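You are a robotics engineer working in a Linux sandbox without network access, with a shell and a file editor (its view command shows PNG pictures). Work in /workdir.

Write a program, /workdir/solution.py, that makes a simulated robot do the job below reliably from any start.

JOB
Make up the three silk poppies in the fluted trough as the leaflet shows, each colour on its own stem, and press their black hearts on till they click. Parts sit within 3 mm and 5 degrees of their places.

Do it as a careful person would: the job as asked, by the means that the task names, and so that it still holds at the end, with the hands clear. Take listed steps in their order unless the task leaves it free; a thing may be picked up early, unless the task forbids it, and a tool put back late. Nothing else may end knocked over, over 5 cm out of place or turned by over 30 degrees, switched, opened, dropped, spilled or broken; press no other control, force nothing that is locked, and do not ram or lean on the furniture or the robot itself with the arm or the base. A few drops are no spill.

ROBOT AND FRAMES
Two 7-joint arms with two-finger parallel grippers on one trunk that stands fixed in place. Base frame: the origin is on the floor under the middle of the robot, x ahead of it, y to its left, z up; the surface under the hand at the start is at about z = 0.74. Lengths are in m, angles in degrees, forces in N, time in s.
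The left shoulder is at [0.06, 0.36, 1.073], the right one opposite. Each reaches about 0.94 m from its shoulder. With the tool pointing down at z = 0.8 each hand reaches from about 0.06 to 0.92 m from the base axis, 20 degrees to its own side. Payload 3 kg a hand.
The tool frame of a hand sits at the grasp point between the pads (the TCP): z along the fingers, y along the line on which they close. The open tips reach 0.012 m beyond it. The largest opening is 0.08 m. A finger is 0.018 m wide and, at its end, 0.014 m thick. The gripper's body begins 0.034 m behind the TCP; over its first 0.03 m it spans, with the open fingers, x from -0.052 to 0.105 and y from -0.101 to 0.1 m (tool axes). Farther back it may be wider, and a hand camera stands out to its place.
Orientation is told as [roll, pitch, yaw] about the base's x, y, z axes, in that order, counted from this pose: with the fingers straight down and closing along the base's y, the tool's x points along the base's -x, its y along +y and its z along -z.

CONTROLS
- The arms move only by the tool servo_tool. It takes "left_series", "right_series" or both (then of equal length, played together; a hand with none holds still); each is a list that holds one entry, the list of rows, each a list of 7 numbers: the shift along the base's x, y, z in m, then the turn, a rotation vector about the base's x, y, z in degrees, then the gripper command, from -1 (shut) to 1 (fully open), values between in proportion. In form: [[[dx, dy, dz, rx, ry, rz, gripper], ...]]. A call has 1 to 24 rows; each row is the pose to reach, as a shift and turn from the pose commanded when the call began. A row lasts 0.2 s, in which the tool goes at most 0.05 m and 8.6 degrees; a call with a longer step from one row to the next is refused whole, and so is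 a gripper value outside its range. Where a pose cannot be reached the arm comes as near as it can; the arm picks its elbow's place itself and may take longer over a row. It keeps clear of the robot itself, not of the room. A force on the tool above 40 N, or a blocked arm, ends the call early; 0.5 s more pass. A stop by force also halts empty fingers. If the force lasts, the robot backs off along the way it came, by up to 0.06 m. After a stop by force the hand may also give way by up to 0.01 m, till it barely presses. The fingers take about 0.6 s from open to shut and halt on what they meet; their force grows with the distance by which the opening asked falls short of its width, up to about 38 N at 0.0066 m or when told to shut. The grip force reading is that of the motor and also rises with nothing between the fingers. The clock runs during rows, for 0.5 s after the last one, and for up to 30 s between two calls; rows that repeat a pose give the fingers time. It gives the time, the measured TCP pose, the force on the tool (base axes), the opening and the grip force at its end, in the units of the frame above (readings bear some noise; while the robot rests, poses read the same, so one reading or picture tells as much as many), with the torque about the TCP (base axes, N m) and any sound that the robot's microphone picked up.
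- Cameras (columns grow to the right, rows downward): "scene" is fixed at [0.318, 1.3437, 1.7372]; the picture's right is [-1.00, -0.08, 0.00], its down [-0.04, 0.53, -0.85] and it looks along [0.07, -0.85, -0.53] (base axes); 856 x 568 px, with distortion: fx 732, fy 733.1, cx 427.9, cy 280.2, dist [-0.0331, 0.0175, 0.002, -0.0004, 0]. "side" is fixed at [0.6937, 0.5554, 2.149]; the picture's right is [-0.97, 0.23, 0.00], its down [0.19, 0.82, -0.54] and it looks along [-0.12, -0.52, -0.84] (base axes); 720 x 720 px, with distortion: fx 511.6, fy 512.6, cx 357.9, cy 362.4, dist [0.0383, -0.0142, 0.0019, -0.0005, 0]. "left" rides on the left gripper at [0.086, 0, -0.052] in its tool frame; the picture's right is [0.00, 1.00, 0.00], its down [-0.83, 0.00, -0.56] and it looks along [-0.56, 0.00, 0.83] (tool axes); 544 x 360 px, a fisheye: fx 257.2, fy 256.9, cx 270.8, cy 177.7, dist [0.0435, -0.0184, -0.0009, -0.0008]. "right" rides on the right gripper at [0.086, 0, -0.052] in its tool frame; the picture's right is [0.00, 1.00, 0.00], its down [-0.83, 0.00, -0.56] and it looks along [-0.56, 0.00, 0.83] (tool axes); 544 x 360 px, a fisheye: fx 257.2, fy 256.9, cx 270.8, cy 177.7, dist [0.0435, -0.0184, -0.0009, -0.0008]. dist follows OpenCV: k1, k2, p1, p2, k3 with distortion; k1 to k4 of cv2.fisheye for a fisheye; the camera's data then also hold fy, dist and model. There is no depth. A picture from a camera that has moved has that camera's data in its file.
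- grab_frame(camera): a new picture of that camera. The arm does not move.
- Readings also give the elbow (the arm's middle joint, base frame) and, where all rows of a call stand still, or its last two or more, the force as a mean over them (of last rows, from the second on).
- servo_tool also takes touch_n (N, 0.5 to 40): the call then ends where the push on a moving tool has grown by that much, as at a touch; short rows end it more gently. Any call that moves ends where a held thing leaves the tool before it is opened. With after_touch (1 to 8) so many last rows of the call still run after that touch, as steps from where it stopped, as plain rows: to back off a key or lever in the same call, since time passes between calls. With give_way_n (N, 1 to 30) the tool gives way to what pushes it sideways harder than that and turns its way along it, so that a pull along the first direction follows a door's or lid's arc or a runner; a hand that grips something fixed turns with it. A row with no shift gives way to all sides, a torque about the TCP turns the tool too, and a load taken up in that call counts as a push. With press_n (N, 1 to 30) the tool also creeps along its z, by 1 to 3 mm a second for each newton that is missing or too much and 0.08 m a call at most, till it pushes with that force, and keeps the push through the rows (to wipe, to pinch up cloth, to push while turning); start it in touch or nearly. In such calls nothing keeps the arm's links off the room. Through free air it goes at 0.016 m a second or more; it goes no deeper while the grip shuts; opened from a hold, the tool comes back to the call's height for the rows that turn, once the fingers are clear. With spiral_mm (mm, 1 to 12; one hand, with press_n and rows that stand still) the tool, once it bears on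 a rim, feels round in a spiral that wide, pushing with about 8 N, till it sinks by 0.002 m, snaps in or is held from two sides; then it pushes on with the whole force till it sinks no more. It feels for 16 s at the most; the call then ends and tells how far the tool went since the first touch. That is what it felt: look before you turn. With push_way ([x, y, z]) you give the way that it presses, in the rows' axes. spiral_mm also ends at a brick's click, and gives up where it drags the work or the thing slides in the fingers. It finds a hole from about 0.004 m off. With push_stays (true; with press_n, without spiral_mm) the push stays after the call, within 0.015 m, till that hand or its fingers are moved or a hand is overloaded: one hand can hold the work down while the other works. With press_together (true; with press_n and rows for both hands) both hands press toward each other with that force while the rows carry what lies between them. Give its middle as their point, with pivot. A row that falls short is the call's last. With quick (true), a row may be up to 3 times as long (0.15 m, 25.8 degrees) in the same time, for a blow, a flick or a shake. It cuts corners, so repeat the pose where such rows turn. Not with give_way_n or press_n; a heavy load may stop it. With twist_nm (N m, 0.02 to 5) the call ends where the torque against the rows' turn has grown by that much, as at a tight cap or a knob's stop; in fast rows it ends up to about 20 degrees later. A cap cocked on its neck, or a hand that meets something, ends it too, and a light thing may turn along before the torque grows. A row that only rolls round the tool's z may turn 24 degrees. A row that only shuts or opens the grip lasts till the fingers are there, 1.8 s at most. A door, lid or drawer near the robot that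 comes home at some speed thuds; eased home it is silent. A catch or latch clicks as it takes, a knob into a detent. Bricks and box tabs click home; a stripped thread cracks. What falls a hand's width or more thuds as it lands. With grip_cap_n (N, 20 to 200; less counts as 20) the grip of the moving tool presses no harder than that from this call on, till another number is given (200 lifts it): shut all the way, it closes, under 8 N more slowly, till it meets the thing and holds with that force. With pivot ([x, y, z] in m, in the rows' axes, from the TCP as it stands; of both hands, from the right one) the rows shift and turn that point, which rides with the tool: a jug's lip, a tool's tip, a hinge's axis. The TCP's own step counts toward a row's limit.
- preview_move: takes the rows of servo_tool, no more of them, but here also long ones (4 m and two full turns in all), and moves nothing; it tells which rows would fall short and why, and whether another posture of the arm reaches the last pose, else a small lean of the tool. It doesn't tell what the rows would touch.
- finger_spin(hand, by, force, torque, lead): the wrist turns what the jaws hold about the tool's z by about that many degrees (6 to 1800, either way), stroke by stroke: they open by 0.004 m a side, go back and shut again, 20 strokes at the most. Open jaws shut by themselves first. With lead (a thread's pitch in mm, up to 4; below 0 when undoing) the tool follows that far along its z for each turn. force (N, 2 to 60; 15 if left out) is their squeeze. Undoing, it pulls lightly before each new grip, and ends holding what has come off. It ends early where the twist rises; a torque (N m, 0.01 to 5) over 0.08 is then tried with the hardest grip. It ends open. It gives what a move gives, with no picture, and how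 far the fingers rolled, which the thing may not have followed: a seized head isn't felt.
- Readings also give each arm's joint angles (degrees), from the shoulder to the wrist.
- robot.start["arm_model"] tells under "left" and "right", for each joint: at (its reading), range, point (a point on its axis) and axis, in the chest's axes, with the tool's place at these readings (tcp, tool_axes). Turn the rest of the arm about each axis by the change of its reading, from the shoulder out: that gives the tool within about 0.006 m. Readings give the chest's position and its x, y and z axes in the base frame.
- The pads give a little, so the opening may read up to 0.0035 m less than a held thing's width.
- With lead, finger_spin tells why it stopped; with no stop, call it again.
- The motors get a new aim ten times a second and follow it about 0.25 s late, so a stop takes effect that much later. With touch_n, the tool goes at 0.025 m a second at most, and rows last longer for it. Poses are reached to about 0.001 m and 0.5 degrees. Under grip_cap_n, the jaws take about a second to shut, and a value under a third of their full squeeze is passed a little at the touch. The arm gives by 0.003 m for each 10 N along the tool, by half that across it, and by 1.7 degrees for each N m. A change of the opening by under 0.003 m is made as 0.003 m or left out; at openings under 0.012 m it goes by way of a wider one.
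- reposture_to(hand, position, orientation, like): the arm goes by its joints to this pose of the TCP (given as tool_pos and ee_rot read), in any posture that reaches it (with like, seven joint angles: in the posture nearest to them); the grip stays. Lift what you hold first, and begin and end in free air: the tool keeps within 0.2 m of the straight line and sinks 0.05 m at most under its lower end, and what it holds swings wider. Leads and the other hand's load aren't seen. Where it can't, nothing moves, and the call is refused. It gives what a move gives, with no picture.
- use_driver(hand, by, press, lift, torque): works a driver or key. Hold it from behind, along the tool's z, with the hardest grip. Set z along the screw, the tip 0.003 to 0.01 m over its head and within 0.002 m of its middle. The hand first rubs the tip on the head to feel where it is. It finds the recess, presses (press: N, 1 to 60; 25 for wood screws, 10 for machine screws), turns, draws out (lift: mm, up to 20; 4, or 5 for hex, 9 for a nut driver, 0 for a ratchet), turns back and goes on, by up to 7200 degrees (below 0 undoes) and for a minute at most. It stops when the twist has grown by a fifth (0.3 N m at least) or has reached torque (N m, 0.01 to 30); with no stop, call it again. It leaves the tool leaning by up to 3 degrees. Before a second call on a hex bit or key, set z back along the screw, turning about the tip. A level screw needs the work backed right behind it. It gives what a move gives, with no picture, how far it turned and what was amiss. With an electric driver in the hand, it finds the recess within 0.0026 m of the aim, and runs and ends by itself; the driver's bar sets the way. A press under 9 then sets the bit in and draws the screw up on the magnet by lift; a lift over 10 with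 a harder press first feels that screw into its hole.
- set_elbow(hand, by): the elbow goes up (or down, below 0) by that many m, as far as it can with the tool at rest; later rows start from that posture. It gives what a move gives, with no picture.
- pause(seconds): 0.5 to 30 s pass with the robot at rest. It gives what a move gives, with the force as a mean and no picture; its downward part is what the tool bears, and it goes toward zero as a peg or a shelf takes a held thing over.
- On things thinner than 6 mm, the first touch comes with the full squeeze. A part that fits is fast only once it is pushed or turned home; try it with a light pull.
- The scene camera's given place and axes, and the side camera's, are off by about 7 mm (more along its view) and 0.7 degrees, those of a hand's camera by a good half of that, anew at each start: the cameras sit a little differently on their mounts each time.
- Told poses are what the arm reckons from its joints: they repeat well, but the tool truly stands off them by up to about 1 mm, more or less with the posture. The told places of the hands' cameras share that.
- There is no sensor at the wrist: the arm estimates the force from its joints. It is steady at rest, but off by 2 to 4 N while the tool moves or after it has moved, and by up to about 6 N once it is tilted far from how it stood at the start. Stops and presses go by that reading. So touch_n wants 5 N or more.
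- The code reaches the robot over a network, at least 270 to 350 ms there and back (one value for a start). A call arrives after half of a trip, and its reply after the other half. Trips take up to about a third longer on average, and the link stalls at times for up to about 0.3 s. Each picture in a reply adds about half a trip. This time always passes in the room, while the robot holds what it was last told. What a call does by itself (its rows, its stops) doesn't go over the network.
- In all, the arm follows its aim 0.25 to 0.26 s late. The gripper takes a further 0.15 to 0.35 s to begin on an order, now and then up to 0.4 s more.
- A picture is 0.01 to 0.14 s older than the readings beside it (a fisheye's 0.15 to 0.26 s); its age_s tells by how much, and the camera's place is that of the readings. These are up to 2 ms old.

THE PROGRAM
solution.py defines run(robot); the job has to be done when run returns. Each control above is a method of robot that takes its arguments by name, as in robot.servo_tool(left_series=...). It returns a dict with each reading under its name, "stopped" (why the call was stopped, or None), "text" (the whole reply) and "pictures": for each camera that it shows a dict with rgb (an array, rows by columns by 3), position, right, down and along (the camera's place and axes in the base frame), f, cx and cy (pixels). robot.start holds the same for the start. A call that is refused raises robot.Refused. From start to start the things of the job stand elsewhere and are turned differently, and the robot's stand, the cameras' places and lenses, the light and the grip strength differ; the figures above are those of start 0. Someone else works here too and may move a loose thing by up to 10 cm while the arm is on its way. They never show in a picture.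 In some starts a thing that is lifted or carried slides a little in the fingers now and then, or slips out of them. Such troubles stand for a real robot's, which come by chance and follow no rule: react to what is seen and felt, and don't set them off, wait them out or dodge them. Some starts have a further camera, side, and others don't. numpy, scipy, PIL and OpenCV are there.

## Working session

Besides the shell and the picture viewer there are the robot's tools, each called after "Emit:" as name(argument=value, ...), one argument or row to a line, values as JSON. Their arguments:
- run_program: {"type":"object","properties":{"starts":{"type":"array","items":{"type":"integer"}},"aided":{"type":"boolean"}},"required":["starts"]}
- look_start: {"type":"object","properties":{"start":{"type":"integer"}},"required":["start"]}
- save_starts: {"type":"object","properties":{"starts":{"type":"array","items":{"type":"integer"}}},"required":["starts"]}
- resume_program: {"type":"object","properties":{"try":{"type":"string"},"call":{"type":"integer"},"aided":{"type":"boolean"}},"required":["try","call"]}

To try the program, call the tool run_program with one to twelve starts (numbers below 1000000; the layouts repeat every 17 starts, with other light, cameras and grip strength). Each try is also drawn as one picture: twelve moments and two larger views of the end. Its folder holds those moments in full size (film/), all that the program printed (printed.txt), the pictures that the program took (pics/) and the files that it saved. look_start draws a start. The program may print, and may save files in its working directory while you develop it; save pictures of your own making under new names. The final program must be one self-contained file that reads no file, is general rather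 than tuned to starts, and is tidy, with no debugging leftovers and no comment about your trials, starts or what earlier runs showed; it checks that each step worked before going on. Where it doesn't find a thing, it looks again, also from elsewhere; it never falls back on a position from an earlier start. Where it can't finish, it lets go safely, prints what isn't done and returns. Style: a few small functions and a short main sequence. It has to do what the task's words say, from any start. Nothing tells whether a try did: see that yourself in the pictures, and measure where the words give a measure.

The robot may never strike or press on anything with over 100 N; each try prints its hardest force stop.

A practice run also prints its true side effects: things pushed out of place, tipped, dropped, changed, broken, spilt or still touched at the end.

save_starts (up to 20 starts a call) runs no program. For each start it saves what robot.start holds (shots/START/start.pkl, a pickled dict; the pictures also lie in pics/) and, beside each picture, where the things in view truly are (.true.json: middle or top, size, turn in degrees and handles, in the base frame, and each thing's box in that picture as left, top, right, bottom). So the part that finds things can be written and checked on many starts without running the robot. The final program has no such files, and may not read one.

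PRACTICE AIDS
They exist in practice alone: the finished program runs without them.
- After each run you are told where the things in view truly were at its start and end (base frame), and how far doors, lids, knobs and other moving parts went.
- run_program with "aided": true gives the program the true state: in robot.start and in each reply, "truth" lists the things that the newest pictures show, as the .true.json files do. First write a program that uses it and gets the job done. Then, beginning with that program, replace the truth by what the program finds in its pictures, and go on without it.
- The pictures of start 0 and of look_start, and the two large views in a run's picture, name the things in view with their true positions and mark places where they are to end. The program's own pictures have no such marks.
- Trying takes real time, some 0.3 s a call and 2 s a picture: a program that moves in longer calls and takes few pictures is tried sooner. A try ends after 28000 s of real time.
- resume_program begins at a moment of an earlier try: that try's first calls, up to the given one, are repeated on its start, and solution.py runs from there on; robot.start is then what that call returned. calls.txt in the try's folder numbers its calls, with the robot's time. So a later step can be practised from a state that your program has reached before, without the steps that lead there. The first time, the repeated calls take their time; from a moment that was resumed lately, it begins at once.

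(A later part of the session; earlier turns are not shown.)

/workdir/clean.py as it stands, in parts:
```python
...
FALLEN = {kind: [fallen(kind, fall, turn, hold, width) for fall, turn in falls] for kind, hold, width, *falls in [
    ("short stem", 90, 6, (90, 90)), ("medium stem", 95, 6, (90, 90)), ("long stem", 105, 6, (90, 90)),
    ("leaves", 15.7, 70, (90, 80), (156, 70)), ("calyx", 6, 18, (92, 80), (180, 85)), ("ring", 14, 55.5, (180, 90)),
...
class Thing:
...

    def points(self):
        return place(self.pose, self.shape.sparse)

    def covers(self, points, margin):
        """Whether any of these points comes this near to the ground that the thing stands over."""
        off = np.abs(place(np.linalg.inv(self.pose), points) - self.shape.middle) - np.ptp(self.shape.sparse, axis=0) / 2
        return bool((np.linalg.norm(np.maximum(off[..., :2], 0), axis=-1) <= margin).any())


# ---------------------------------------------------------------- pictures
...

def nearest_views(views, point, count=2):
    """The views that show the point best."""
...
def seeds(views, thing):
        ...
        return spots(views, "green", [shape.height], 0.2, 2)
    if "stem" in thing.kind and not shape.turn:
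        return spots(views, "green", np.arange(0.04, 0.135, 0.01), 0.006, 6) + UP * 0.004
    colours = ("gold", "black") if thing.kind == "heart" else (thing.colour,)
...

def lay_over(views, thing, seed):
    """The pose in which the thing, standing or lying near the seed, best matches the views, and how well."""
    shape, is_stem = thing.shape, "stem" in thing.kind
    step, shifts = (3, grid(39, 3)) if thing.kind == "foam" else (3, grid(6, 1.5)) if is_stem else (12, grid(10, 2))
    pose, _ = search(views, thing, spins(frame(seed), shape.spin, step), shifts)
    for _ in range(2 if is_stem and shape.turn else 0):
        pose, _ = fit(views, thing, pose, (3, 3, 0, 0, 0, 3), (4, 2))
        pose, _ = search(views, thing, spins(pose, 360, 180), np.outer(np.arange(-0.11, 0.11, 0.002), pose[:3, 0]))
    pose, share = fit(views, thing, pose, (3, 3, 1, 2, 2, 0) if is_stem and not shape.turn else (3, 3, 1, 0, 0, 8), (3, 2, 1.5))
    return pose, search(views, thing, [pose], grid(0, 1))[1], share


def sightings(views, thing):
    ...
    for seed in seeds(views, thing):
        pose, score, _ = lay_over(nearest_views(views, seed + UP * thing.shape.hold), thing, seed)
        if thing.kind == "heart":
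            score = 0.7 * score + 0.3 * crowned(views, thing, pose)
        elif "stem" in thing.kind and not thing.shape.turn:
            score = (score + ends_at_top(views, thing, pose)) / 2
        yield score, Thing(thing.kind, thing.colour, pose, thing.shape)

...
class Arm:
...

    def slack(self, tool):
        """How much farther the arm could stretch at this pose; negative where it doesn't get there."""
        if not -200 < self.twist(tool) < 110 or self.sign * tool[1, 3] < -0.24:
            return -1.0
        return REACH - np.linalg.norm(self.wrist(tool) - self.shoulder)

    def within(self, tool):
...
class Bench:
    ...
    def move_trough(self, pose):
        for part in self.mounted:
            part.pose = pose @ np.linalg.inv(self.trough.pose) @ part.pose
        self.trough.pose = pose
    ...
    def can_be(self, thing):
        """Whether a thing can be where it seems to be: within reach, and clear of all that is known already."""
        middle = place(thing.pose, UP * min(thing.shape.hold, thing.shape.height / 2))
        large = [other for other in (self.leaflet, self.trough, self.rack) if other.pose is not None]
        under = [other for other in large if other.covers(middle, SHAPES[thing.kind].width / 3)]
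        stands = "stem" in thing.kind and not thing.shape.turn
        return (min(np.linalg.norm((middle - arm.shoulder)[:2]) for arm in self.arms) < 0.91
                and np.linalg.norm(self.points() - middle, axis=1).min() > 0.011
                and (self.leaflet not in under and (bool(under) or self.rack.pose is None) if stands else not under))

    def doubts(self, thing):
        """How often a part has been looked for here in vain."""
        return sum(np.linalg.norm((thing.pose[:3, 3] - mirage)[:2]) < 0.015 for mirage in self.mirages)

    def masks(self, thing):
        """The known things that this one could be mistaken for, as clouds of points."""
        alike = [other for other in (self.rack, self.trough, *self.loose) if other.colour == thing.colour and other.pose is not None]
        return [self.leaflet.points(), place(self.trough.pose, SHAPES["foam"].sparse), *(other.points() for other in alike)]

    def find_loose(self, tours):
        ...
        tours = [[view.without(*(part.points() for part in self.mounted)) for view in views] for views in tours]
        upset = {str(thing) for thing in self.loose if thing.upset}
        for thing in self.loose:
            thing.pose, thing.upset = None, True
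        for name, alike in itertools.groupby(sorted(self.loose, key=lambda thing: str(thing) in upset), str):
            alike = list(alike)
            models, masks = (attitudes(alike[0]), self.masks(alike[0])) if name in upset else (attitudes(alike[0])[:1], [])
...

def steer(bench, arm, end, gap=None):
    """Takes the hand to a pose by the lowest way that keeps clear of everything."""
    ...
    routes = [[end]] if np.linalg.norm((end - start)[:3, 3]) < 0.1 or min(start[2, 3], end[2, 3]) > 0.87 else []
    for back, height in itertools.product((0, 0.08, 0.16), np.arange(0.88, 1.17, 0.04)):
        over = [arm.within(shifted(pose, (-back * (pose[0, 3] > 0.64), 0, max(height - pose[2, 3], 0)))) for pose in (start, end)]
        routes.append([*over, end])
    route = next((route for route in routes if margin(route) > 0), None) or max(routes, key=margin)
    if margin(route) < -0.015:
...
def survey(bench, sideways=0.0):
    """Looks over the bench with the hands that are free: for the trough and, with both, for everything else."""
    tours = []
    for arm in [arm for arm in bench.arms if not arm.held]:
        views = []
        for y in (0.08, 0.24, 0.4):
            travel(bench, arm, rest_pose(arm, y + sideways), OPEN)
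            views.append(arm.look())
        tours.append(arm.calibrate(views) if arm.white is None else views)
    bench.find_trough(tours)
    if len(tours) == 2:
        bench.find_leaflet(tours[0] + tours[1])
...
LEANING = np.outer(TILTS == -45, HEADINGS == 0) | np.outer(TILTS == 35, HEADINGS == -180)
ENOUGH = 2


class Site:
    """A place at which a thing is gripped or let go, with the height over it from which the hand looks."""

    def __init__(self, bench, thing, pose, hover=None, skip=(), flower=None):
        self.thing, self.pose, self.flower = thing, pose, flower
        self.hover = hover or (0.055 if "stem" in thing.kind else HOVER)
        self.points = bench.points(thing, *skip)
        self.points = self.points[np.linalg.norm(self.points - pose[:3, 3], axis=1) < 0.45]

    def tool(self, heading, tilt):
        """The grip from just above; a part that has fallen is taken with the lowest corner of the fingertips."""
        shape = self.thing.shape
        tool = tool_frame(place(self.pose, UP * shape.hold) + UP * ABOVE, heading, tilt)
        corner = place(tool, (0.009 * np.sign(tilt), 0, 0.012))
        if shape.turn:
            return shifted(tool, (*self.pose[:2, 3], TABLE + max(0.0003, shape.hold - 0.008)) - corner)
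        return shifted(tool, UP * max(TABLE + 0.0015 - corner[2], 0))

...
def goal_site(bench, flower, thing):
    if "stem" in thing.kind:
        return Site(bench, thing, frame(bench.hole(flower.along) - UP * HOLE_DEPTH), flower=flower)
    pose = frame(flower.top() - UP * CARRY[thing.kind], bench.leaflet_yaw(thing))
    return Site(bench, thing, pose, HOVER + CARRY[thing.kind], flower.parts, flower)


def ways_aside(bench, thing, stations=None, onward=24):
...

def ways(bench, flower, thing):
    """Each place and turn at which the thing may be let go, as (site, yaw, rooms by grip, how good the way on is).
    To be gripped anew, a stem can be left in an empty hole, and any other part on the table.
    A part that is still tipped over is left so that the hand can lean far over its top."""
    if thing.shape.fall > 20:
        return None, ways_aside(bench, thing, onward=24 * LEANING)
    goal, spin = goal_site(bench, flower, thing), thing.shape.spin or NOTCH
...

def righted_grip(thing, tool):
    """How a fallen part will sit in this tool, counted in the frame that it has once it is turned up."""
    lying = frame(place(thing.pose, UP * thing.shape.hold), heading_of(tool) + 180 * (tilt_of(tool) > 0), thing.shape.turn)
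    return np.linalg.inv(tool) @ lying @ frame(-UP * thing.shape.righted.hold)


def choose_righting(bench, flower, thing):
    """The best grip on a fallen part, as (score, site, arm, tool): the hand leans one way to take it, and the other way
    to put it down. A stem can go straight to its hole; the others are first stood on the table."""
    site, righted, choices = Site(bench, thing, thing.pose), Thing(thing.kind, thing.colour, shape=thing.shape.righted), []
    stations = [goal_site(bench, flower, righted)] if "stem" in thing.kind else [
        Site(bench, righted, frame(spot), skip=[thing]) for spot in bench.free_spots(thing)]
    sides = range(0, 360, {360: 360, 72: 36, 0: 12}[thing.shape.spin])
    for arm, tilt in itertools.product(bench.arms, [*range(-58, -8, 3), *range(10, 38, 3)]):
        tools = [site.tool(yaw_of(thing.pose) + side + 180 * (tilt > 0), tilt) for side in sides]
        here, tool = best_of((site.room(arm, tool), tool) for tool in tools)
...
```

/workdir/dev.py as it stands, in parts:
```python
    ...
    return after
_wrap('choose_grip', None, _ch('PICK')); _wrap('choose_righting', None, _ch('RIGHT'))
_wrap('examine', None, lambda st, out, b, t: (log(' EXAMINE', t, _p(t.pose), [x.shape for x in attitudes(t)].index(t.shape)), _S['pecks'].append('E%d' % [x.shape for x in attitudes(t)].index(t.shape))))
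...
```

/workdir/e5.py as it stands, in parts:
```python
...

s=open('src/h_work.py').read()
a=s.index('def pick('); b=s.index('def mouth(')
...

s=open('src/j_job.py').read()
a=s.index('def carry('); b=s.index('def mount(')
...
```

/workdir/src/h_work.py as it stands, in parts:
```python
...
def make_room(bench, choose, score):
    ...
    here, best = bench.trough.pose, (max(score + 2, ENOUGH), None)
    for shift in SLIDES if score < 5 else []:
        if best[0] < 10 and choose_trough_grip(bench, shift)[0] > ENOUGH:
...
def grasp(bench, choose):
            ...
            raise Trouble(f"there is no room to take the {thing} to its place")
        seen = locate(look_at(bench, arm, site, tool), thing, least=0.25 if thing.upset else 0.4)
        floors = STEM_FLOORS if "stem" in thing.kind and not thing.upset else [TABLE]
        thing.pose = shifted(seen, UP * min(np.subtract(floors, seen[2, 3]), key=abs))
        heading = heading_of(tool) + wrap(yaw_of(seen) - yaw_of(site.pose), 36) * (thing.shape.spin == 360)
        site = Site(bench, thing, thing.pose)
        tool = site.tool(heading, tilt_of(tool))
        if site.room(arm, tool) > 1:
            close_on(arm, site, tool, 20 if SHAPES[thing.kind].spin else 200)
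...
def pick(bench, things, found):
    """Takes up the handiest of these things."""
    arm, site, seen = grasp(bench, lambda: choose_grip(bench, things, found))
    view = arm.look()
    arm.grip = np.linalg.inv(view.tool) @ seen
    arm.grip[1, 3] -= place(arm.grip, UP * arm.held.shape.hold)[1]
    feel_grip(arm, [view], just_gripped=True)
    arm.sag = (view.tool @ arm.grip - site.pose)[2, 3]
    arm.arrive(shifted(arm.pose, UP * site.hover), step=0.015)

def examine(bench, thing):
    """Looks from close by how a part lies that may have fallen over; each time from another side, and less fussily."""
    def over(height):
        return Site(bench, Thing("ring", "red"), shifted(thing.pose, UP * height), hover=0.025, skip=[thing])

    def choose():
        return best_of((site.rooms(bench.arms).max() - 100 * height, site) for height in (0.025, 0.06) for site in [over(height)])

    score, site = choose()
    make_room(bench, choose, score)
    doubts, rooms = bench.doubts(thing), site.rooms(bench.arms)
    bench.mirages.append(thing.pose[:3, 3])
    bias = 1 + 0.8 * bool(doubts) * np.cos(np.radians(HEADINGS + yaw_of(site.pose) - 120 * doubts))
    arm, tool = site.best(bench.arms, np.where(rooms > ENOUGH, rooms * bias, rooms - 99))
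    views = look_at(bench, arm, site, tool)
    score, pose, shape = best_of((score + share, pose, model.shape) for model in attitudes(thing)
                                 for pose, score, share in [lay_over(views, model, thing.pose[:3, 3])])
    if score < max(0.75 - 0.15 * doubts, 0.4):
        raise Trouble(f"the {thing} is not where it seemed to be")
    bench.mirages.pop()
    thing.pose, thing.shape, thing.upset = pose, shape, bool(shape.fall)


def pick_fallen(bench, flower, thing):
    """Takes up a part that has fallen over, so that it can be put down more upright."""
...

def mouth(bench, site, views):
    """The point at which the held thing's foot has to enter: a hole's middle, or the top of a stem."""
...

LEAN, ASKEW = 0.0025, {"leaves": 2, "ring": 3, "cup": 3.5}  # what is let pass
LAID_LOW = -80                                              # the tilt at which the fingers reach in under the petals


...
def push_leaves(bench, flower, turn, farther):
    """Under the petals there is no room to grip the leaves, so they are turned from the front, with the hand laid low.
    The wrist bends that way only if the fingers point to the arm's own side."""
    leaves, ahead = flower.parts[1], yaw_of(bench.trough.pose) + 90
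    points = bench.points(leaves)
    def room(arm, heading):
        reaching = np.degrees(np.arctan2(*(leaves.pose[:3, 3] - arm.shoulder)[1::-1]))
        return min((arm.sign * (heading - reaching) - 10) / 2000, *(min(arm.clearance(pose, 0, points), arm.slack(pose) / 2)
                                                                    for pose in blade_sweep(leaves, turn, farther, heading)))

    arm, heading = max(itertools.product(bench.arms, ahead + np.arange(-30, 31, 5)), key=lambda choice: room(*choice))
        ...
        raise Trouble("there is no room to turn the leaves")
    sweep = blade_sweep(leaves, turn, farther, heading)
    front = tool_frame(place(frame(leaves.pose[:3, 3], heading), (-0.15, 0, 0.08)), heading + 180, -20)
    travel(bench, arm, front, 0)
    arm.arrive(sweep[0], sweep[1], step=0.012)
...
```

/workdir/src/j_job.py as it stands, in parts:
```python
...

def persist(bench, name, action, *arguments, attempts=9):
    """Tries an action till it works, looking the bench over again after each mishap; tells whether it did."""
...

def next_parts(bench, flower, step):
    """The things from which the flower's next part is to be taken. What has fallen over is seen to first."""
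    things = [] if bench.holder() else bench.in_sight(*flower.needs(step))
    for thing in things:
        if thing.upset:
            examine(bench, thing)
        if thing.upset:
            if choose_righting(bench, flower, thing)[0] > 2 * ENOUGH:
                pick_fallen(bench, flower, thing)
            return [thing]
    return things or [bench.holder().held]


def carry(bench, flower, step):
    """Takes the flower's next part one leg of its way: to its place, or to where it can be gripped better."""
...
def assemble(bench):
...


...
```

View /workdir/v/o.png

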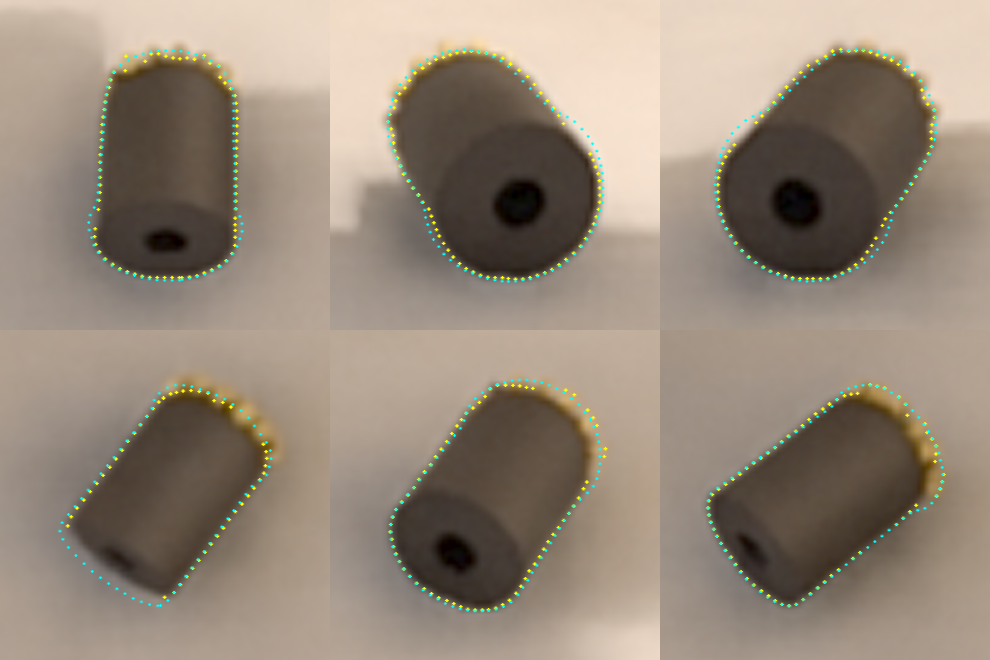

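```bash
cd /workdir && cat > t31.py <<'E'
from st import *
rows=[]
for run in ['044_start360','044_start363','044_start364','044_start366','044_start368']:
    T,S=load_truth(run); F,name=runfits(run); done=set()
    for c in sorted(T):
        for t in truth_at(T,c):
            if 0.79<t['centre'][2]<0.812 and 'stem' not in t['name'] and t['name'] not in done:
                seen=[k for k in T if any(x['name']==t['name'] and np.abs(np.subtract(x['centre'],t['centre'])).max()<0.002 for x in truth_at(T,k))]
                if len(seen)>8:
                    tr=[x for k in T if k<=c+20 for x in truth_at(T,k) if 'trough' in x['name']][-1]
                    loc=place(np.linalg.inv(frame(tr['centre'],tr['yaw'])),t['centre'])
                    done.add(t['name']); print(run,c,t['name'],t['centre'],'yaw',t['yaw'],'tilt',t['tilt'],'in trough',np.round(1000*loc), len(seen)); rows.append((run,t,seen))
pickle.dump(rows,open('foamcases.pkl','wb'))
ims=[]
for run,t,seen in rows:
    F,name=runfits(run); T,S=load_truth(run); st=S[max(S)]['arms']; best=[]
    for c in seen:
        if c not in name: continue
        j=json.load(open(name[c].replace('.png','.json'))); m,w,_=st[0 if 'left' in name[c] else 1]
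        v=View(dict(j,rgb=cv2.imread(name[c])[:,:,::-1].copy()),0.08,m,w); px=v.project(np.array([t['centre']]))[0]
        if 50<px[0]<490 and 50<px[1]<310: best.append((np.linalg.norm(v.camera[:3,3]-t['centre']),c,px,v))
    best.sort(key=lambda x:x[0])
    for d,c,px,v in (best[0],best[len(best)//4],best[len(best)//2]):
        x,y=px.astype(int); r=int(max(20,min(48,257*0.05/d))); crop=v.picture['rgb'][y-r:y+r,x-r:x+r][::-1,::-1]
        ims.append(cv2.resize((255*(crop/255)**0.6).astype(np.uint8),(200,200),interpolation=cv2.INTER_CUBIC))
sheet(ims,6,'v/o.png')
E
OMP_NUM_THREADS=1 python3 t31.py
```

```text
044_start360 537 flower calyx [0.726, 0.08, 0.798] yaw -158.0 tilt 0 in trough [-122.  -31.   31.] 84
044_start363 123 leaf pair [0.773, -0.065, 0.8] yaw -56.0 tilt 0 in trough [21. -9. 33.] 230
044_start364 235 leaf pair [0.756, -0.002, 0.8] yaw -139.0 tilt 0 in trough [-39.   0.  33.] 86
044_start366 187 leaf pair [0.734, 0.06, 0.8] yaw -91.0 tilt 87 in trough [-96.   1.  33.] 135
044_start368 122 leaf pair [0.715, 0.019, 0.799] yaw 71.0 tilt 90 in trough [-69.   3.  32.] 93
```

View /workdir/v/o.png

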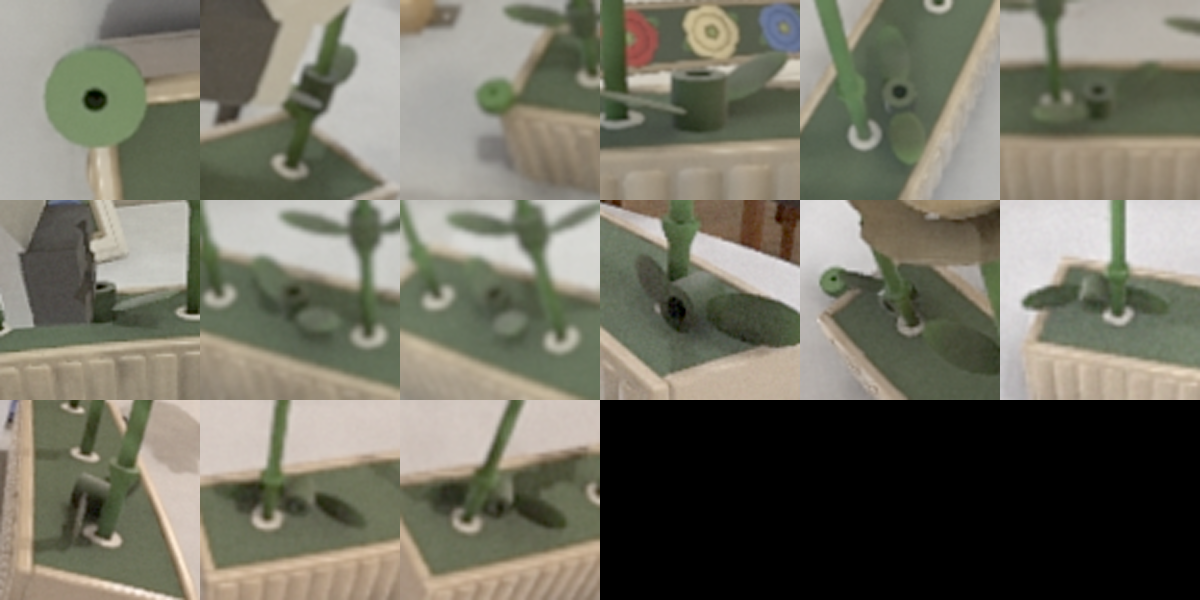

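```bash
cd /workdir && cp -r src bak/src_ctx11b && python3 - <<'E'
from sub import sub
# ---- shapes
sub('b', '''("short stem", 90, 6, (90, 90)), ("medium stem", 95, 6, (90, 90)), ("long stem", 105, 6, (90, 90)),''',
         '''("short stem", 95, 6, (90, 90)), ("medium stem", 125, 6, (90, 90)), ("long stem", 155, 6, (90, 90)),''')
sub('b', '''    def points(self):
        return place(self.pose, self.shape.sparse)
''', '''    def points(self):
        return place(self.pose, self.shape.sparse)

    def is_stem(self, lying):
        return "stem" in self.kind and bool(self.shape.fall) == lying

    def lies_on_trough(self):
        return self.is_stem(lying=True) and self.pose is not None and self.pose[2, 3] > TABLE + 0.04
''')
# ---- finding
sub('d', '''    if "stem" in thing.kind and not shape.turn:
        return spots''', '''    if thing.is_stem(lying=False):
        return spots''')
sub('d', '''def lay_over(views, thing, seed):
    """The pose in which the thing, standing or lying near the seed, best matches the views, and how well."""
    shape, is_stem = thing.shape, "stem" in thing.kind
    step, shifts = (3, grid(39, 3)) if thing.kind == "foam" else (3, grid(6, 1.5)) if is_stem else (12, grid(10, 2))
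    pose, _ = search(views, thing, spins(frame(seed), shape.spin, step), shifts)
    for _ in range(2 if is_stem and shape.turn else 0):
        pose, _ = fit(views, thing, pose, (3, 3, 0, 0, 0, 3), (4, 2))
        pose, _ = search(views, thing, spins(pose, 360, 180), np.outer(np.arange(-0.11, 0.11, 0.002), pose[:3, 0]))
    pose, share = fit(views, thing, pose, (3, 3, 1, 2, 2, 0) if is_stem and not shape.turn else (3, 3, 1, 0, 0, 8), (3, 2, 1.5))
    return pose, search(views, thing, [pose], grid(0, 1))[1], share
''', '''def likeness(views, thing, pose):
    """How well the thing shows at this pose (0 to 1): by its outline and, where that says too little, by its top."""
    score = search(views, thing, [pose], grid(0, 1))[1]
    if thing.kind == "heart":
        return 0.7 * score + 0.3 * crowned(views, thing, pose)
    return (score + ends_at_top(views, thing, pose)) / 2 if thing.is_stem(lying=False) else score


def either_way(thing, pose):
    """A thing that lies on its side looks much the same the other way round."""
    return [pose, turned(pose, 180 * pose[:3, 2], place(pose, thing.shape.middle))] if thing.shape.spin == 360 else [pose]


def lay_over(views, thing, seed):
    """The pose in which the thing, standing or lying about the seed, best matches the views, as (likeness, share, pose).
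    A stem may lie with any part of it at the seed, and with one end up on something."""
    shape, is_stem = thing.shape, "stem" in thing.kind
    step, shifts = (3, grid(39, 3)) if thing.kind == "foam" else (3, grid(6, 1.5)) if is_stem else (12, grid(10, 2))
    pose, _ = search(views, thing, [pose @ frame(-shape.middle * (1, 1, 0)) for pose in spins(frame(seed), shape.spin, step)], shifts)
    spread = (3, 3, 1, 2, 2, 0) if thing.is_stem(lying=False) else (3, 3, 5, 3, 3, 3) if is_stem else (3, 3, 1, 0, 0, 8)
    for _ in range(2 * thing.is_stem(lying=True)):
        pose, _ = fit(views, thing, pose, spread, (6, 3, 2))
        pose, _ = search(views, thing, [pose], np.outer(np.arange(-0.11, 0.11, 0.002), pose[:3, 0]))
    fits = [fit(views, thing, pose, spread, (3, 2, 1.5)) for pose in either_way(thing, pose)]
    return max(((likeness(views, thing, pose), share, pose) for pose, share in fits), key=lambda result: result[0] + result[1])
''')
sub('d', '''        pose, score, _ = lay_over(nearest_views(views, seed + UP * thing.shape.hold), thing, seed)
        if thing.kind == "heart":
            score = 0.7 * score + 0.3 * crowned(views, thing, pose)
        elif "stem" in thing.kind and not thing.shape.turn:
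            score = (score + ends_at_top(views, thing, pose)) / 2
''', '''        score, _, pose = lay_over(nearest_views(views, seed + UP * thing.shape.hold, len(views) // 2 + 1), thing, seed)
''')
sub('d', '''def nearest_views(views, point, count=2):''', '''def nearest_views(views, point, count):''')
# ---- arm
sub('e', '''        """How much farther the arm could stretch at this pose; negative where it doesn't get there."""
        if not -200 < self.twist(tool) < 110 or self.sign * tool[1, 3] < -0.24:
''', '''        """How much farther the arm could stretch at this pose; negative where it doesn't get there.
        The wrist lets the hand lie low only if the fingers point to the arm's own side."""
        outward = self.sign * unit(np.cross(UP, tool[:3, 3] - self.shoulder)) @ tool[:3, 2]
        if not -200 < self.twist(tool) < 110 or self.sign * tool[1, 3] < -0.24 or (tilt_of(tool) < -60 and outward < 0.18):
''')
sub('h', '''    """Under the petals there is no room to grip the leaves, so they are turned from the front, with the hand laid low.
    The wrist bends that way only if the fingers point to the arm's own side."""
''', '''    """Under the petals there is no room to grip the leaves, so they are turned from the front, with the hand laid low."""
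''')
# ---- bench
sub('f', '''        middle = place(thing.pose, UP * min(thing.shape.hold, thing.shape.height / 2))
''', '''        middle, stands = place(thing.pose, thing.shape.middle), thing.is_stem(lying=False)
''')
sub('f', '''        stands = "stem" in thing.kind and not thing.shape.turn
''', '')
sub('f', '''                and np.linalg.norm(self.points() - middle, axis=1).min() > 0.011
''', '''                and (thing.is_stem(lying=True) or np.linalg.norm(self.points() - middle, axis=1).min() > 0.011)
''')
sub('f', '''        return sum(np.linalg.norm((thing.pose[:3, 3] - mirage)[:2]) < 0.015 for mirage in self.mirages)
''', '''        return sum(np.linalg.norm((place(thing.pose, thing.shape.middle) - mirage)[:2]) < 0.015 for mirage in self.mirages)
''')
sub('f', '''        alike = [other for other in (self.rack, self.trough, *self.loose) if other.colour == thing.colour and other.pose is not None]
        return [self.leaflet.points(), place(self.trough.pose, SHAPES["foam"].sparse), *(other.points() for other in alike)]
''', '''        alike = [other for other in (self.rack, self.trough, *self.loose) if other.colour == thing.colour and other is not thing]
        return [place(self.trough.pose, SHAPES["foam"].sparse),
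                *(other.points() for other in (self.leaflet, *self.mounted, *alike) if other.pose is not None)]
''')
sub('f', '''        upset = {str(thing) for thing in self.loose if thing.upset}
        for thing in self.loose:
            thing.pose, thing.upset = None, True
        for name, alike in itertools.groupby(sorted(self.loose, key=lambda thing: str(thing) in upset), str):
''', '''        things = [thing for thing in self.loose if not thing.lies_on_trough() or self.doubts(thing) > 1]
        upset = {str(thing) for thing in things if thing.upset}
        for thing in things:
            thing.pose, thing.upset = None, True
        for name, alike in itertools.groupby(sorted(things, key=lambda thing: str(thing) in upset), str):
''')
sub('f', '''        for part in self.mounted:
            part.pose = pose @''', '''        for part in [*self.mounted, *filter(Thing.lies_on_trough, self.loose)]:
            part.pose = pose @''')
sub('f', '''    for back, height in itertools.product((0, 0.08, 0.16), np.arange(0.88, 1.17, 0.04)):
        over = [arm.within(shifted(pose, (-back * (pose[0, 3] > 0.64), 0, max(height - pose[2, 3], 0)))) for pose in (start, end)]
        routes.append([*over, end])
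''', '''    for lowest, back, height in itertools.product((-60, -10), (0, 0.08, 0.16), np.arange(0.88, 1.17, 0.04)):
        routes.append([*(arm.within(over(pose, back, height, lowest)) for pose in (start, end)), end])
''')
sub('f', '''def steer(bench, arm, end, gap=None):''', '''def over(pose, back, height, lowest):
    """The pose drawn back toward the robot, and raised to this height and this tilt."""
    pose = pose @ frame(pitch=min(tilt_of(pose) - lowest, 0))
    return shifted(pose, (-back * (pose[0, 3] > 0.64), 0, max(height - pose[2, 3], 0)))


def steer(bench, arm, end, gap=None):''')
sub('f', '''    """Looks over the bench with the hands that are free: for the trough and, with both, for everything else."""
    tours = []
    for arm in [arm for arm in bench.arms if not arm.held]:
        views = []
        for y in (0.08, 0.24, 0.4):
            travel(bench, arm, rest_pose(arm, y + sideways), OPEN)
            views.append(arm.look())
''', '''    """Looks over the bench with the hands that are free: for the trough and, with both, for everything else.
    When a part has gone astray, they also look in from the sides, behind the trough and the rack."""
    tours, astray = [], any(thing.upset for thing in bench.loose) and not bench.holder()
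    for arm in [arm for arm in bench.arms if not arm.held]:
        views = []
        sides = [tool_frame((0.82, arm.sign * y, 1.05), -70 * arm.sign, -10) for y in (0.33 + sideways, 0.17 + sideways) if astray]
        for pose in [rest_pose(arm, y + sideways) for y in (0.08, 0.24, 0.4)] + sides:
            travel(bench, arm, arm.within(pose), OPEN)
            views.append(arm.look())
''')
# ---- plan
sub('g', '''ENOUGH = 2
''', '''LAID_LOW = -80       # the tilt at which the fingers reach in from the front
ENOUGH, TIGHT = 2, 4  # of room
''')
sub('h', '''LEAN, ASKEW = 0.0025, {"leaves": 2, "ring": 3, "cup": 3.5}  # what is let pass
LAID_LOW = -80                                              # the tilt at which the fingers reach in under the petals
''', '''LEAN, ASKEW = 0.0025, {"leaves": 2, "ring": 3, "cup": 3.5}  # what is let pass
''')
sub('g', '''    """A place at which a thing is gripped or let go, with the height over it from which the hand looks."""

    def __init__(self, bench, thing, pose, hover=None, skip=(), flower=None):
        self.thing, self.pose, self.flower = thing, pose, flower
''', '''    """A place at which a thing is gripped or let go, with the height over it from which the hand looks.
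    A lying stem can be gripped some way `along` from its usual place."""

    def __init__(self, bench, thing, pose, hover=None, skip=(), flower=None, along=0):
        self.thing, self.pose, self.flower, self.along = thing, pose, flower, along
        self.point = place(pose, (along, 0, thing.shape.hold))
''')
sub('g', '''        shape = self.thing.shape
        tool = tool_frame(place(self.pose, UP * shape.hold) + UP * ABOVE, heading, tilt)
        corner = place(tool, (0.009 * np.sign(tilt), 0, 0.012))
        if shape.turn:
            return shifted(tool, (*self.pose[:2, 3], TABLE + max(0.0003, shape.hold - 0.008)) - corner)
''', '''        tool = tool_frame(self.point + UP * ABOVE, heading, tilt)
        corner = place(tool, (0.009 * np.sign(tilt), 0, 0.012))
        if self.thing.shape.turn:
            return shifted(tool, (*self.point[:2], max(TABLE + 0.0003, self.point[2] - 0.008)) - corner)
''')
sub('g', '''def ways(bench, flower, thing):
    """Each place and turn at which the thing may be let go, as (site, yaw, rooms by grip, how good the way on is).
    To be gripped anew, a stem can be left in an empty hole, and any other part on the table.
    A part that is still tipped over is left so that the hand can lean far over its top."""
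    if thing.shape.fall > 20:
''', '''def ways_across(bench, stem):
    """Ways to lay a fallen stem across the trough, with its top standing out to the front where it can be gripped as usual."""
    found = []
    for along, yaw in itertools.product(np.linspace(-0.1, 0.1, 9), range(-120, -59, 15)):
        site = Site(bench, stem, bench.trough.pose @ frame((along, 0, 0.054), yaw) @ frame((0.05, 0, 0)))
        onward = max(site.room(arm, site.tool(yaw_of(site.pose), LAID_LOW + 5)) for arm in bench.arms)
        ends = place(site.pose, stem.shape.sparse)
        clear = cdist(ends, site.points[site.points[:, 2] > ends[:, 2].min() + 0.001]).min(initial=1)
        found.append((site, yaw_of(site.pose), None, min(onward, 1000 * clear - 10) * (1 - abs(along) * abs(yaw + 90) / 5 - 2 * abs(along))))
    return found


def ways(bench, flower, thing):
    """Each place and turn at which the thing may be let go, as (site, yaw, rooms by grip, how good the way on is).
    To be gripped anew, a stem can be left in an empty hole, and any other part on the table.
    A part that is still tipped over is left so that the hand can lean far over its top."""
    if thing.is_stem(lying=True):
        return None, ways_across(bench, thing)
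    if thing.shape.fall > 20:
''')
sub('g', '''def righted_grip(thing, tool):''', '''def choose_fetch(bench, stem):
    """The best grip anywhere along a lying stem but its collar, as (score, site, arm, tool), to lay it across the trough."""
    length, grips = SHAPES[stem.kind].height, []
    for up in np.arange(0.01, length - 0.03, 0.008):
        site = Site(bench, stem, stem.pose, along=up + stem.shape.points[:, 0].min())
        for arm, side, tilt in itertools.product(bench.arms, (0, 180), (-30, -10, 10, 30) if abs(up - COLLAR[stem.kind] + 0.004) > 0.019 else ()):
            tool = site.tool(yaw_of(stem.pose) + side, tilt)
            grips.append((site.room(arm, tool) * (1 - 4 * abs(up - length / 2)), site, arm, tool))
    grips = sorted(grips, key=lambda grip: -grip[0])[:40]
    found = [way for way in ways_across(bench, stem) if way[3] > ENOUGH] if grips[0][0] > ENOUGH else []

    def onward(arm, tool):
        return max((both(way[0].room(arm, way[0].pose @ np.linalg.inv(stem.pose) @ tool), way[3]) for way in found), default=0)
    return best_of((both(room, onward(arm, tool)), site, arm, tool) for room, site, arm, tool in grips)


def choose_view(bench, thing):
    """The best way to look at a thing from close by, as (score, site, arm, tool); after a look in vain, from another side."""
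    middle, doubts, choices = place(thing.pose, thing.shape.middle), bench.doubts(thing), []
    site = Site(bench, Thing("ring", "red"), frame(middle), hover=0.025, skip=[thing])
    tree, backs = cKDTree(site.points), (0.02, 0.06, 0.11, 0.17)["stem" in thing.kind:]
    for arm, heading, tilt, back in itertools.product(bench.arms, HEADINGS[::5], (-40, -15, 10, 30), backs):
        tool = site.tool(heading, tilt) @ frame((0, 0, -back))
        sight = tree.query(np.linspace(middle, place(tool, CAMERA_AT) + UP * site.hover, 10)[2:])[0].min()
        liking = (1 - 3 * back) * (0.01 + min(sight, 0.03)) * (2 + bool(doubts) * np.cos(np.radians(heading - 120 * doubts)))
        choices.append((liking * min(site.room(arm, tool) - TIGHT, 10), site, arm, tool))
    return best_of(choices)


def righted_grip(thing, tool):''')
sub('g', '''    lying = frame(place(thing.pose, UP * thing.shape.hold), heading_of(tool) + 180 * (tilt_of(tool) > 0), thing.shape.turn)
''', '''    lying = frame(place(thing.pose, UP * thing.shape.hold), heading_of(tool) + 180 * (tilt_of(tool) > 0),
                  thing.shape.turn - np.degrees(thing.pose[2, 0]))
''')
sub('g', '''    to put it down. A stem can go straight to its hole; the others are first stood on the table."""''',
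         '''    to put it down. A stem goes from the trough's top straight to its hole; the others are first stood on the table."""''')
sub('g', '''    for arm, tilt in itertools.product(bench.arms, [*range(-58, -8, 3), *range(10, 38, 3)]):
''', '''    tilts = range(LAID_LOW, -64, 5) if "stem" in thing.kind else [*range(-58, -8, 3), *range(10, 38, 3)]
    for arm, tilt in itertools.product(bench.arms, tilts):
''')
sub('g', '''    stations = [goal_site(bench, flower, righted)] if "stem" in thing.kind else [
        Site(bench, righted, frame(spot), skip=[thing]) for spot in bench.free_spots(thing)]
''', '''    if "stem" in thing.kind:
        holes = [bench.hole(other.along) - UP * HOLE_DEPTH for other in bench.flowers if not other.parts]
        stations = [Site(bench, righted, frame(hole), skip=[thing]) for hole in holes]
    else:
        stations = [Site(bench, righted, frame(spot), skip=[thing]) for spot in bench.free_spots(thing)]
''')
sub('g', 'def choose_righting(bench, flower, thing):', 'def choose_righting(bench, thing):')
# ---- work
sub('h', '''    for shift in SLIDES if score < 5 else []:''', '''    for shift in SLIDES if score < TIGHT else []:''')
sub('h', '''        seen = locate(look_at(bench, arm, site, tool), thing, least=0.25 if thing.upset else 0.4)
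        floors = STEM_FLOORS if "stem" in thing.kind and not thing.upset else [TABLE]
''', '''        views = [view.without(*bench.masks(thing)) if thing.upset else view for view in look_at(bench, arm, site, tool)]
        seen = locate(views, thing, least=0.25 if thing.upset else 0.4)
        floors = STEM_FLOORS if thing.is_stem(lying=False) else [seen[2, 3] if "stem" in thing.kind else TABLE]
''')
sub('h', '''        site = Site(bench, thing, thing.pose)
        tool = site.tool(heading, tilt_of(tool))
''', '''        site = Site(bench, thing, thing.pose, along=site.along)
        tool = site.tool(heading, tilt_of(tool))
''')
sub('h', '''    arm, site, seen = grasp(bench, lambda: choose_grip(bench, things, found))
    view = arm.look()
    arm.grip = np.linalg.inv(view.tool) @ seen
    arm.grip[1, 3] -= place(arm.grip, UP * arm.held.shape.hold)[1]
    feel_grip(arm, [view], just_gripped=True)
''', '''    lying = things[0].is_stem(lying=True)
    arm, site, seen = grasp(bench, lambda: choose_fetch(bench, things[0]) if lying else choose_grip(bench, things, found))
    view = arm.look()
    arm.grip = np.linalg.inv(view.tool) @ seen
    arm.grip[1, 3] -= place(arm.grip, (site.along, 0, arm.held.shape.hold))[1]
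    if not lying:
        feel_grip(arm, [view], just_gripped=True)
''')
s=open('src/h_work.py').read(); a=s.index('def examine('); b=s.index('def mouth(')
s=s[:a]+'''def examine(bench, thing):
    """Looks from close by how a part lies that may have fallen over; after a look in vain, less fussily."""
    _, site, arm, tool = choose_view(bench, thing)
    middle, least = place(thing.pose, thing.shape.middle), max(0.8 - 0.15 * bench.doubts(thing), 0.45)
    bench.mirages.append(middle)
    views = [view.without(*bench.masks(thing)) for view in look_at(bench, arm, site, tool)]
    seed = np.append(middle[:2], thing.pose[2, 3])
    score, pose, shape = best_of((score + share, pose, model.shape) for model in attitudes(thing)
                                 for score, share, pose in [lay_over(views, model, seed)])
    if score < least:
        raise Trouble(f"the {thing} is not where it seemed to be")
    bench.mirages.pop()
    thing.pose, thing.shape, thing.upset = pose, shape, bool(shape.fall)


def pick_fallen(bench, thing):
    """Takes up a part that has fallen over, so that it can be put down more upright."""
    arm, site, _ = grasp(bench, lambda: choose_righting(bench, thing))
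    arm.grip, arm.sag, arm.doubt = righted_grip(thing, arm.pose), 0, "stem" not in thing.kind
    thing.shape = thing.shape.righted
    arm.arrive(shifted(arm.pose, UP * site.hover), step=0.01)


'''+s[b:]
open('src/h_work.py','w').write(s)
sub('h', '''        reaching = np.degrees(np.arctan2(*(leaves.pose[:3, 3] - arm.shoulder)[1::-1]))
        return min((arm.sign * (heading - reaching) - 10) / 2000, *(min(arm.clearance(pose, 0, points), arm.slack(pose) / 2)
                                                                    for pose in blade_sweep(leaves, turn, farther, heading)))
''', '''        sweep = blade_sweep(leaves, turn, farther, heading)
        return min(min(arm.clearance(pose, 0, points), arm.slack(pose) / 2, arm.outward(pose) / 35) for pose in sweep)
''')
sub('e', '''        """How much farther the arm could stretch at this pose; negative where it doesn't get there.
        The wrist lets the hand lie low only if the fingers point to the arm's own side."""
        outward = self.sign * unit(np.cross(UP, tool[:3, 3] - self.shoulder)) @ tool[:3, 2]
        if not -200 < self.twist(tool) < 110 or self.sign * tool[1, 3] < -0.24 or (tilt_of(tool) < -60 and outward < 0.18):
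''', '''        """How much farther the arm could stretch at this pose; negative where it doesn't get there."""
        if not -200 < self.twist(tool) < 110 or self.sign * tool[1, 3] < -0.24 or (tilt_of(tool) < -61 and self.outward(tool) < 0):
''')
sub('e', '''    def slack(self, tool):''', '''    def outward(self, tool):
        """The wrist lets the hand lie low only if the fingers point somewhat to the arm's own side; this is how much more they do."""
        return self.sign * unit(np.cross(UP, tool[:3, 3] - self.shoulder)) @ tool[:3, 2] - 0.16

    def slack(self, tool):''')
# ---- job
s=open('src/j_job.py').read(); a=s.index('def next_parts('); b=s.index('    goal, found = ways(')
s=s[:a]+'''def next_parts(bench, flower, step):
    """The things from which the flower's next part is to be taken: those that stand, or else one that may have fallen over.
    If there is room to right that one, it is taken up at once."""
    things = bench.in_sight(*flower.needs(step))
    if not all(thing.upset for thing in things):
        return [thing for thing in things if not thing.upset]
    thing = min(things, key=lambda thing: (bench.doubts(thing), thing.shape.fall))
    examine(bench, thing)
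    if thing.upset and choose_righting(bench, thing)[0] > TIGHT:
        pick_fallen(bench, thing)
    return [thing]


def carry(bench, flower, step):
    """Takes the flower's next part one leg of its way: to its place, or to where it can be gripped better."""
    things = [bench.holder().held] if bench.holder() else next_parts(bench, flower, step)
'''+s[b:]
open('src/j_job.py','w').write(s)
sub('j', 'attempts=9', 'attempts=12')
sub('j', '''    if persist(bench, "looking over the bench", survey) and assemble(bench):
        persist(bench, "sliding the trough back", slide_home, attempts=3)
        for flower in 2 * bench.flowers:
            persist(bench, f"finishing the {flower}", finish, flower, attempts=3)
''', '''    if persist(bench, "looking over the bench", survey):
        assemble(bench)
        persist(bench, "sliding the trough back", slide_home, attempts=3)
        for flower in 2 * [flower for flower in bench.flowers if flower.has("heart")]:
            persist(bench, f"finishing the {flower}", finish, flower, attempts=3)
''')
sub('j', '''            print("Not done: the steps that come after it.")
            return False
    return True
''', '''            print("Not done: the parts that come after it.")
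            return
''')
sub('j', '''        put(bench, arm, ways_aside(bench, arm.held))''', '''        put(bench, arm, ways_aside(bench, arm.held))''')
sub('dev.py', "_wrap('choose_righting', None, _ch('RIGHT'))", "_wrap('choose_righting', None, _ch('RIGHT')); _wrap('choose_fetch', None, _ch('FETCH')); _wrap('choose_view', None, _ch('VIEW'))")
E
./mk.sh; cat sv.py | head -50; cat t18.py | head -30
```

```text
1624 clean.py
from vf import *
import json
def survey_views(run, first=0):
    F,name=runfits(run); cs=sorted(name)[first:first+6]; tours=[]
    for side,cc in (('left',cs[:3]),('right',cs[3:])):
        a=Arm.__new__(Arm); a.mount=np.eye(4); a.white=None
        vs=[without_hand(View(dict(json.load(open(name[c].replace('.png','.json'))),rgb=cv2.imread(name[c])[:,:,::-1].copy()),0.08,np.eye(4),None)) for c in cc]
        tours.append(a.calibrate(vs))
    return tours
def triang(obs):
    from scipy.optimize import least_squares
    r=least_squares(lambda p:np.concatenate([v.project(p[None])[0]-uv for v,uv in obs]),[0.9,0,0.8]); return r.x,np.abs(r.fun).max()
def old_views(run):
    e=pickle.load(open(f'/workdir/runs/{run}/e.pkl','rb')); tours=[]
    for side in ('left','right'):
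        a=Arm.__new__(Arm); a.mount=np.eye(4); a.white=None
        tours.append(a.calibrate([without_hand(View(p,0.08,np.eye(4),None)) for p in e[side]]))
    return tours
def bench0(s=0):
    class R: start=pickle.load(open(f'/workdir/shots/{s%17}/start.pkl','rb'))
    return Bench(R)
from simplan import *
from t4 import AW
import os
def sim2(s,b=None):
    b=b or true_bench(s); out=''; t0=time.time()
    G=make_room.__globals__
    def slide(bench,shift):
        r,arm,tool=choose_trough_grip(bench,shift); nonlocal out; out+=' SLIDE%s %s h%.0f t%.0f r%.1f'%(np.rint(shift[:2]*100).astype(int).tolist(),arm.side[0],heading_of(tool),tilt_of(tool),r); bench.move_trough(shifted(bench.trough.pose,shift))
    G['slide']=slide
    for step in STEPS[:-1]:
        out+=' | '+step[:2]
        for f in b.flowers:
            c=[t for t in b.loose if (t.kind,t.colour)==f.needs(step)]; th=c[0]
            hard=[t for t in c if any(np.linalg.norm(t.pose[:2,3]-p)<0.03 for p in AW.get(s,[]))]
            easy=[t for t in c if t not in hard]
            if easy and not os.environ.get('ALL'): th=easy[0]; pose=goal_site(b,f,th).pose
            else:
              for leg in range(4):
                goal,found=ways(b,f,th); ch=lambda:choose_grip(b,c if leg==0 and easy else [th],found); sc,site,arm,tool=ch(); th=site.thing
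                try: make_room(b,ch,sc)
                except Trouble: continue
                if sc<ENOUGH: out+=' !!(%.2f,%.2f)'%tuple(th.pose[:2,3]); pose=goal.pose; break
                arm.held=th; arm.grip=np.linalg.inv(tool)@th.pose; to,pose=choose_drop(arm,found); t2=pose@np.linalg.inv(arm.grip); arm.held=None
                out+=' >%s%.0f(h%.0f t%.0f),%.0f'%(arm.side[0],site.room(arm,tool),heading_of(tool),tilt_of(tool),to.room(arm,t2)); th.pose=pose
                if to is goal: break
            th.pose=pose
            if step!='stem': th.pose=frame((*f.top()[:2],f.seat(th.kind)),yaw_of(pose))
            f.parts.append(th)
    if b.home is not None: slide(b,(b.home-b.trough.pose)[:3,3])
    print(s,round(time.time()-t0),out,flush=True)
```

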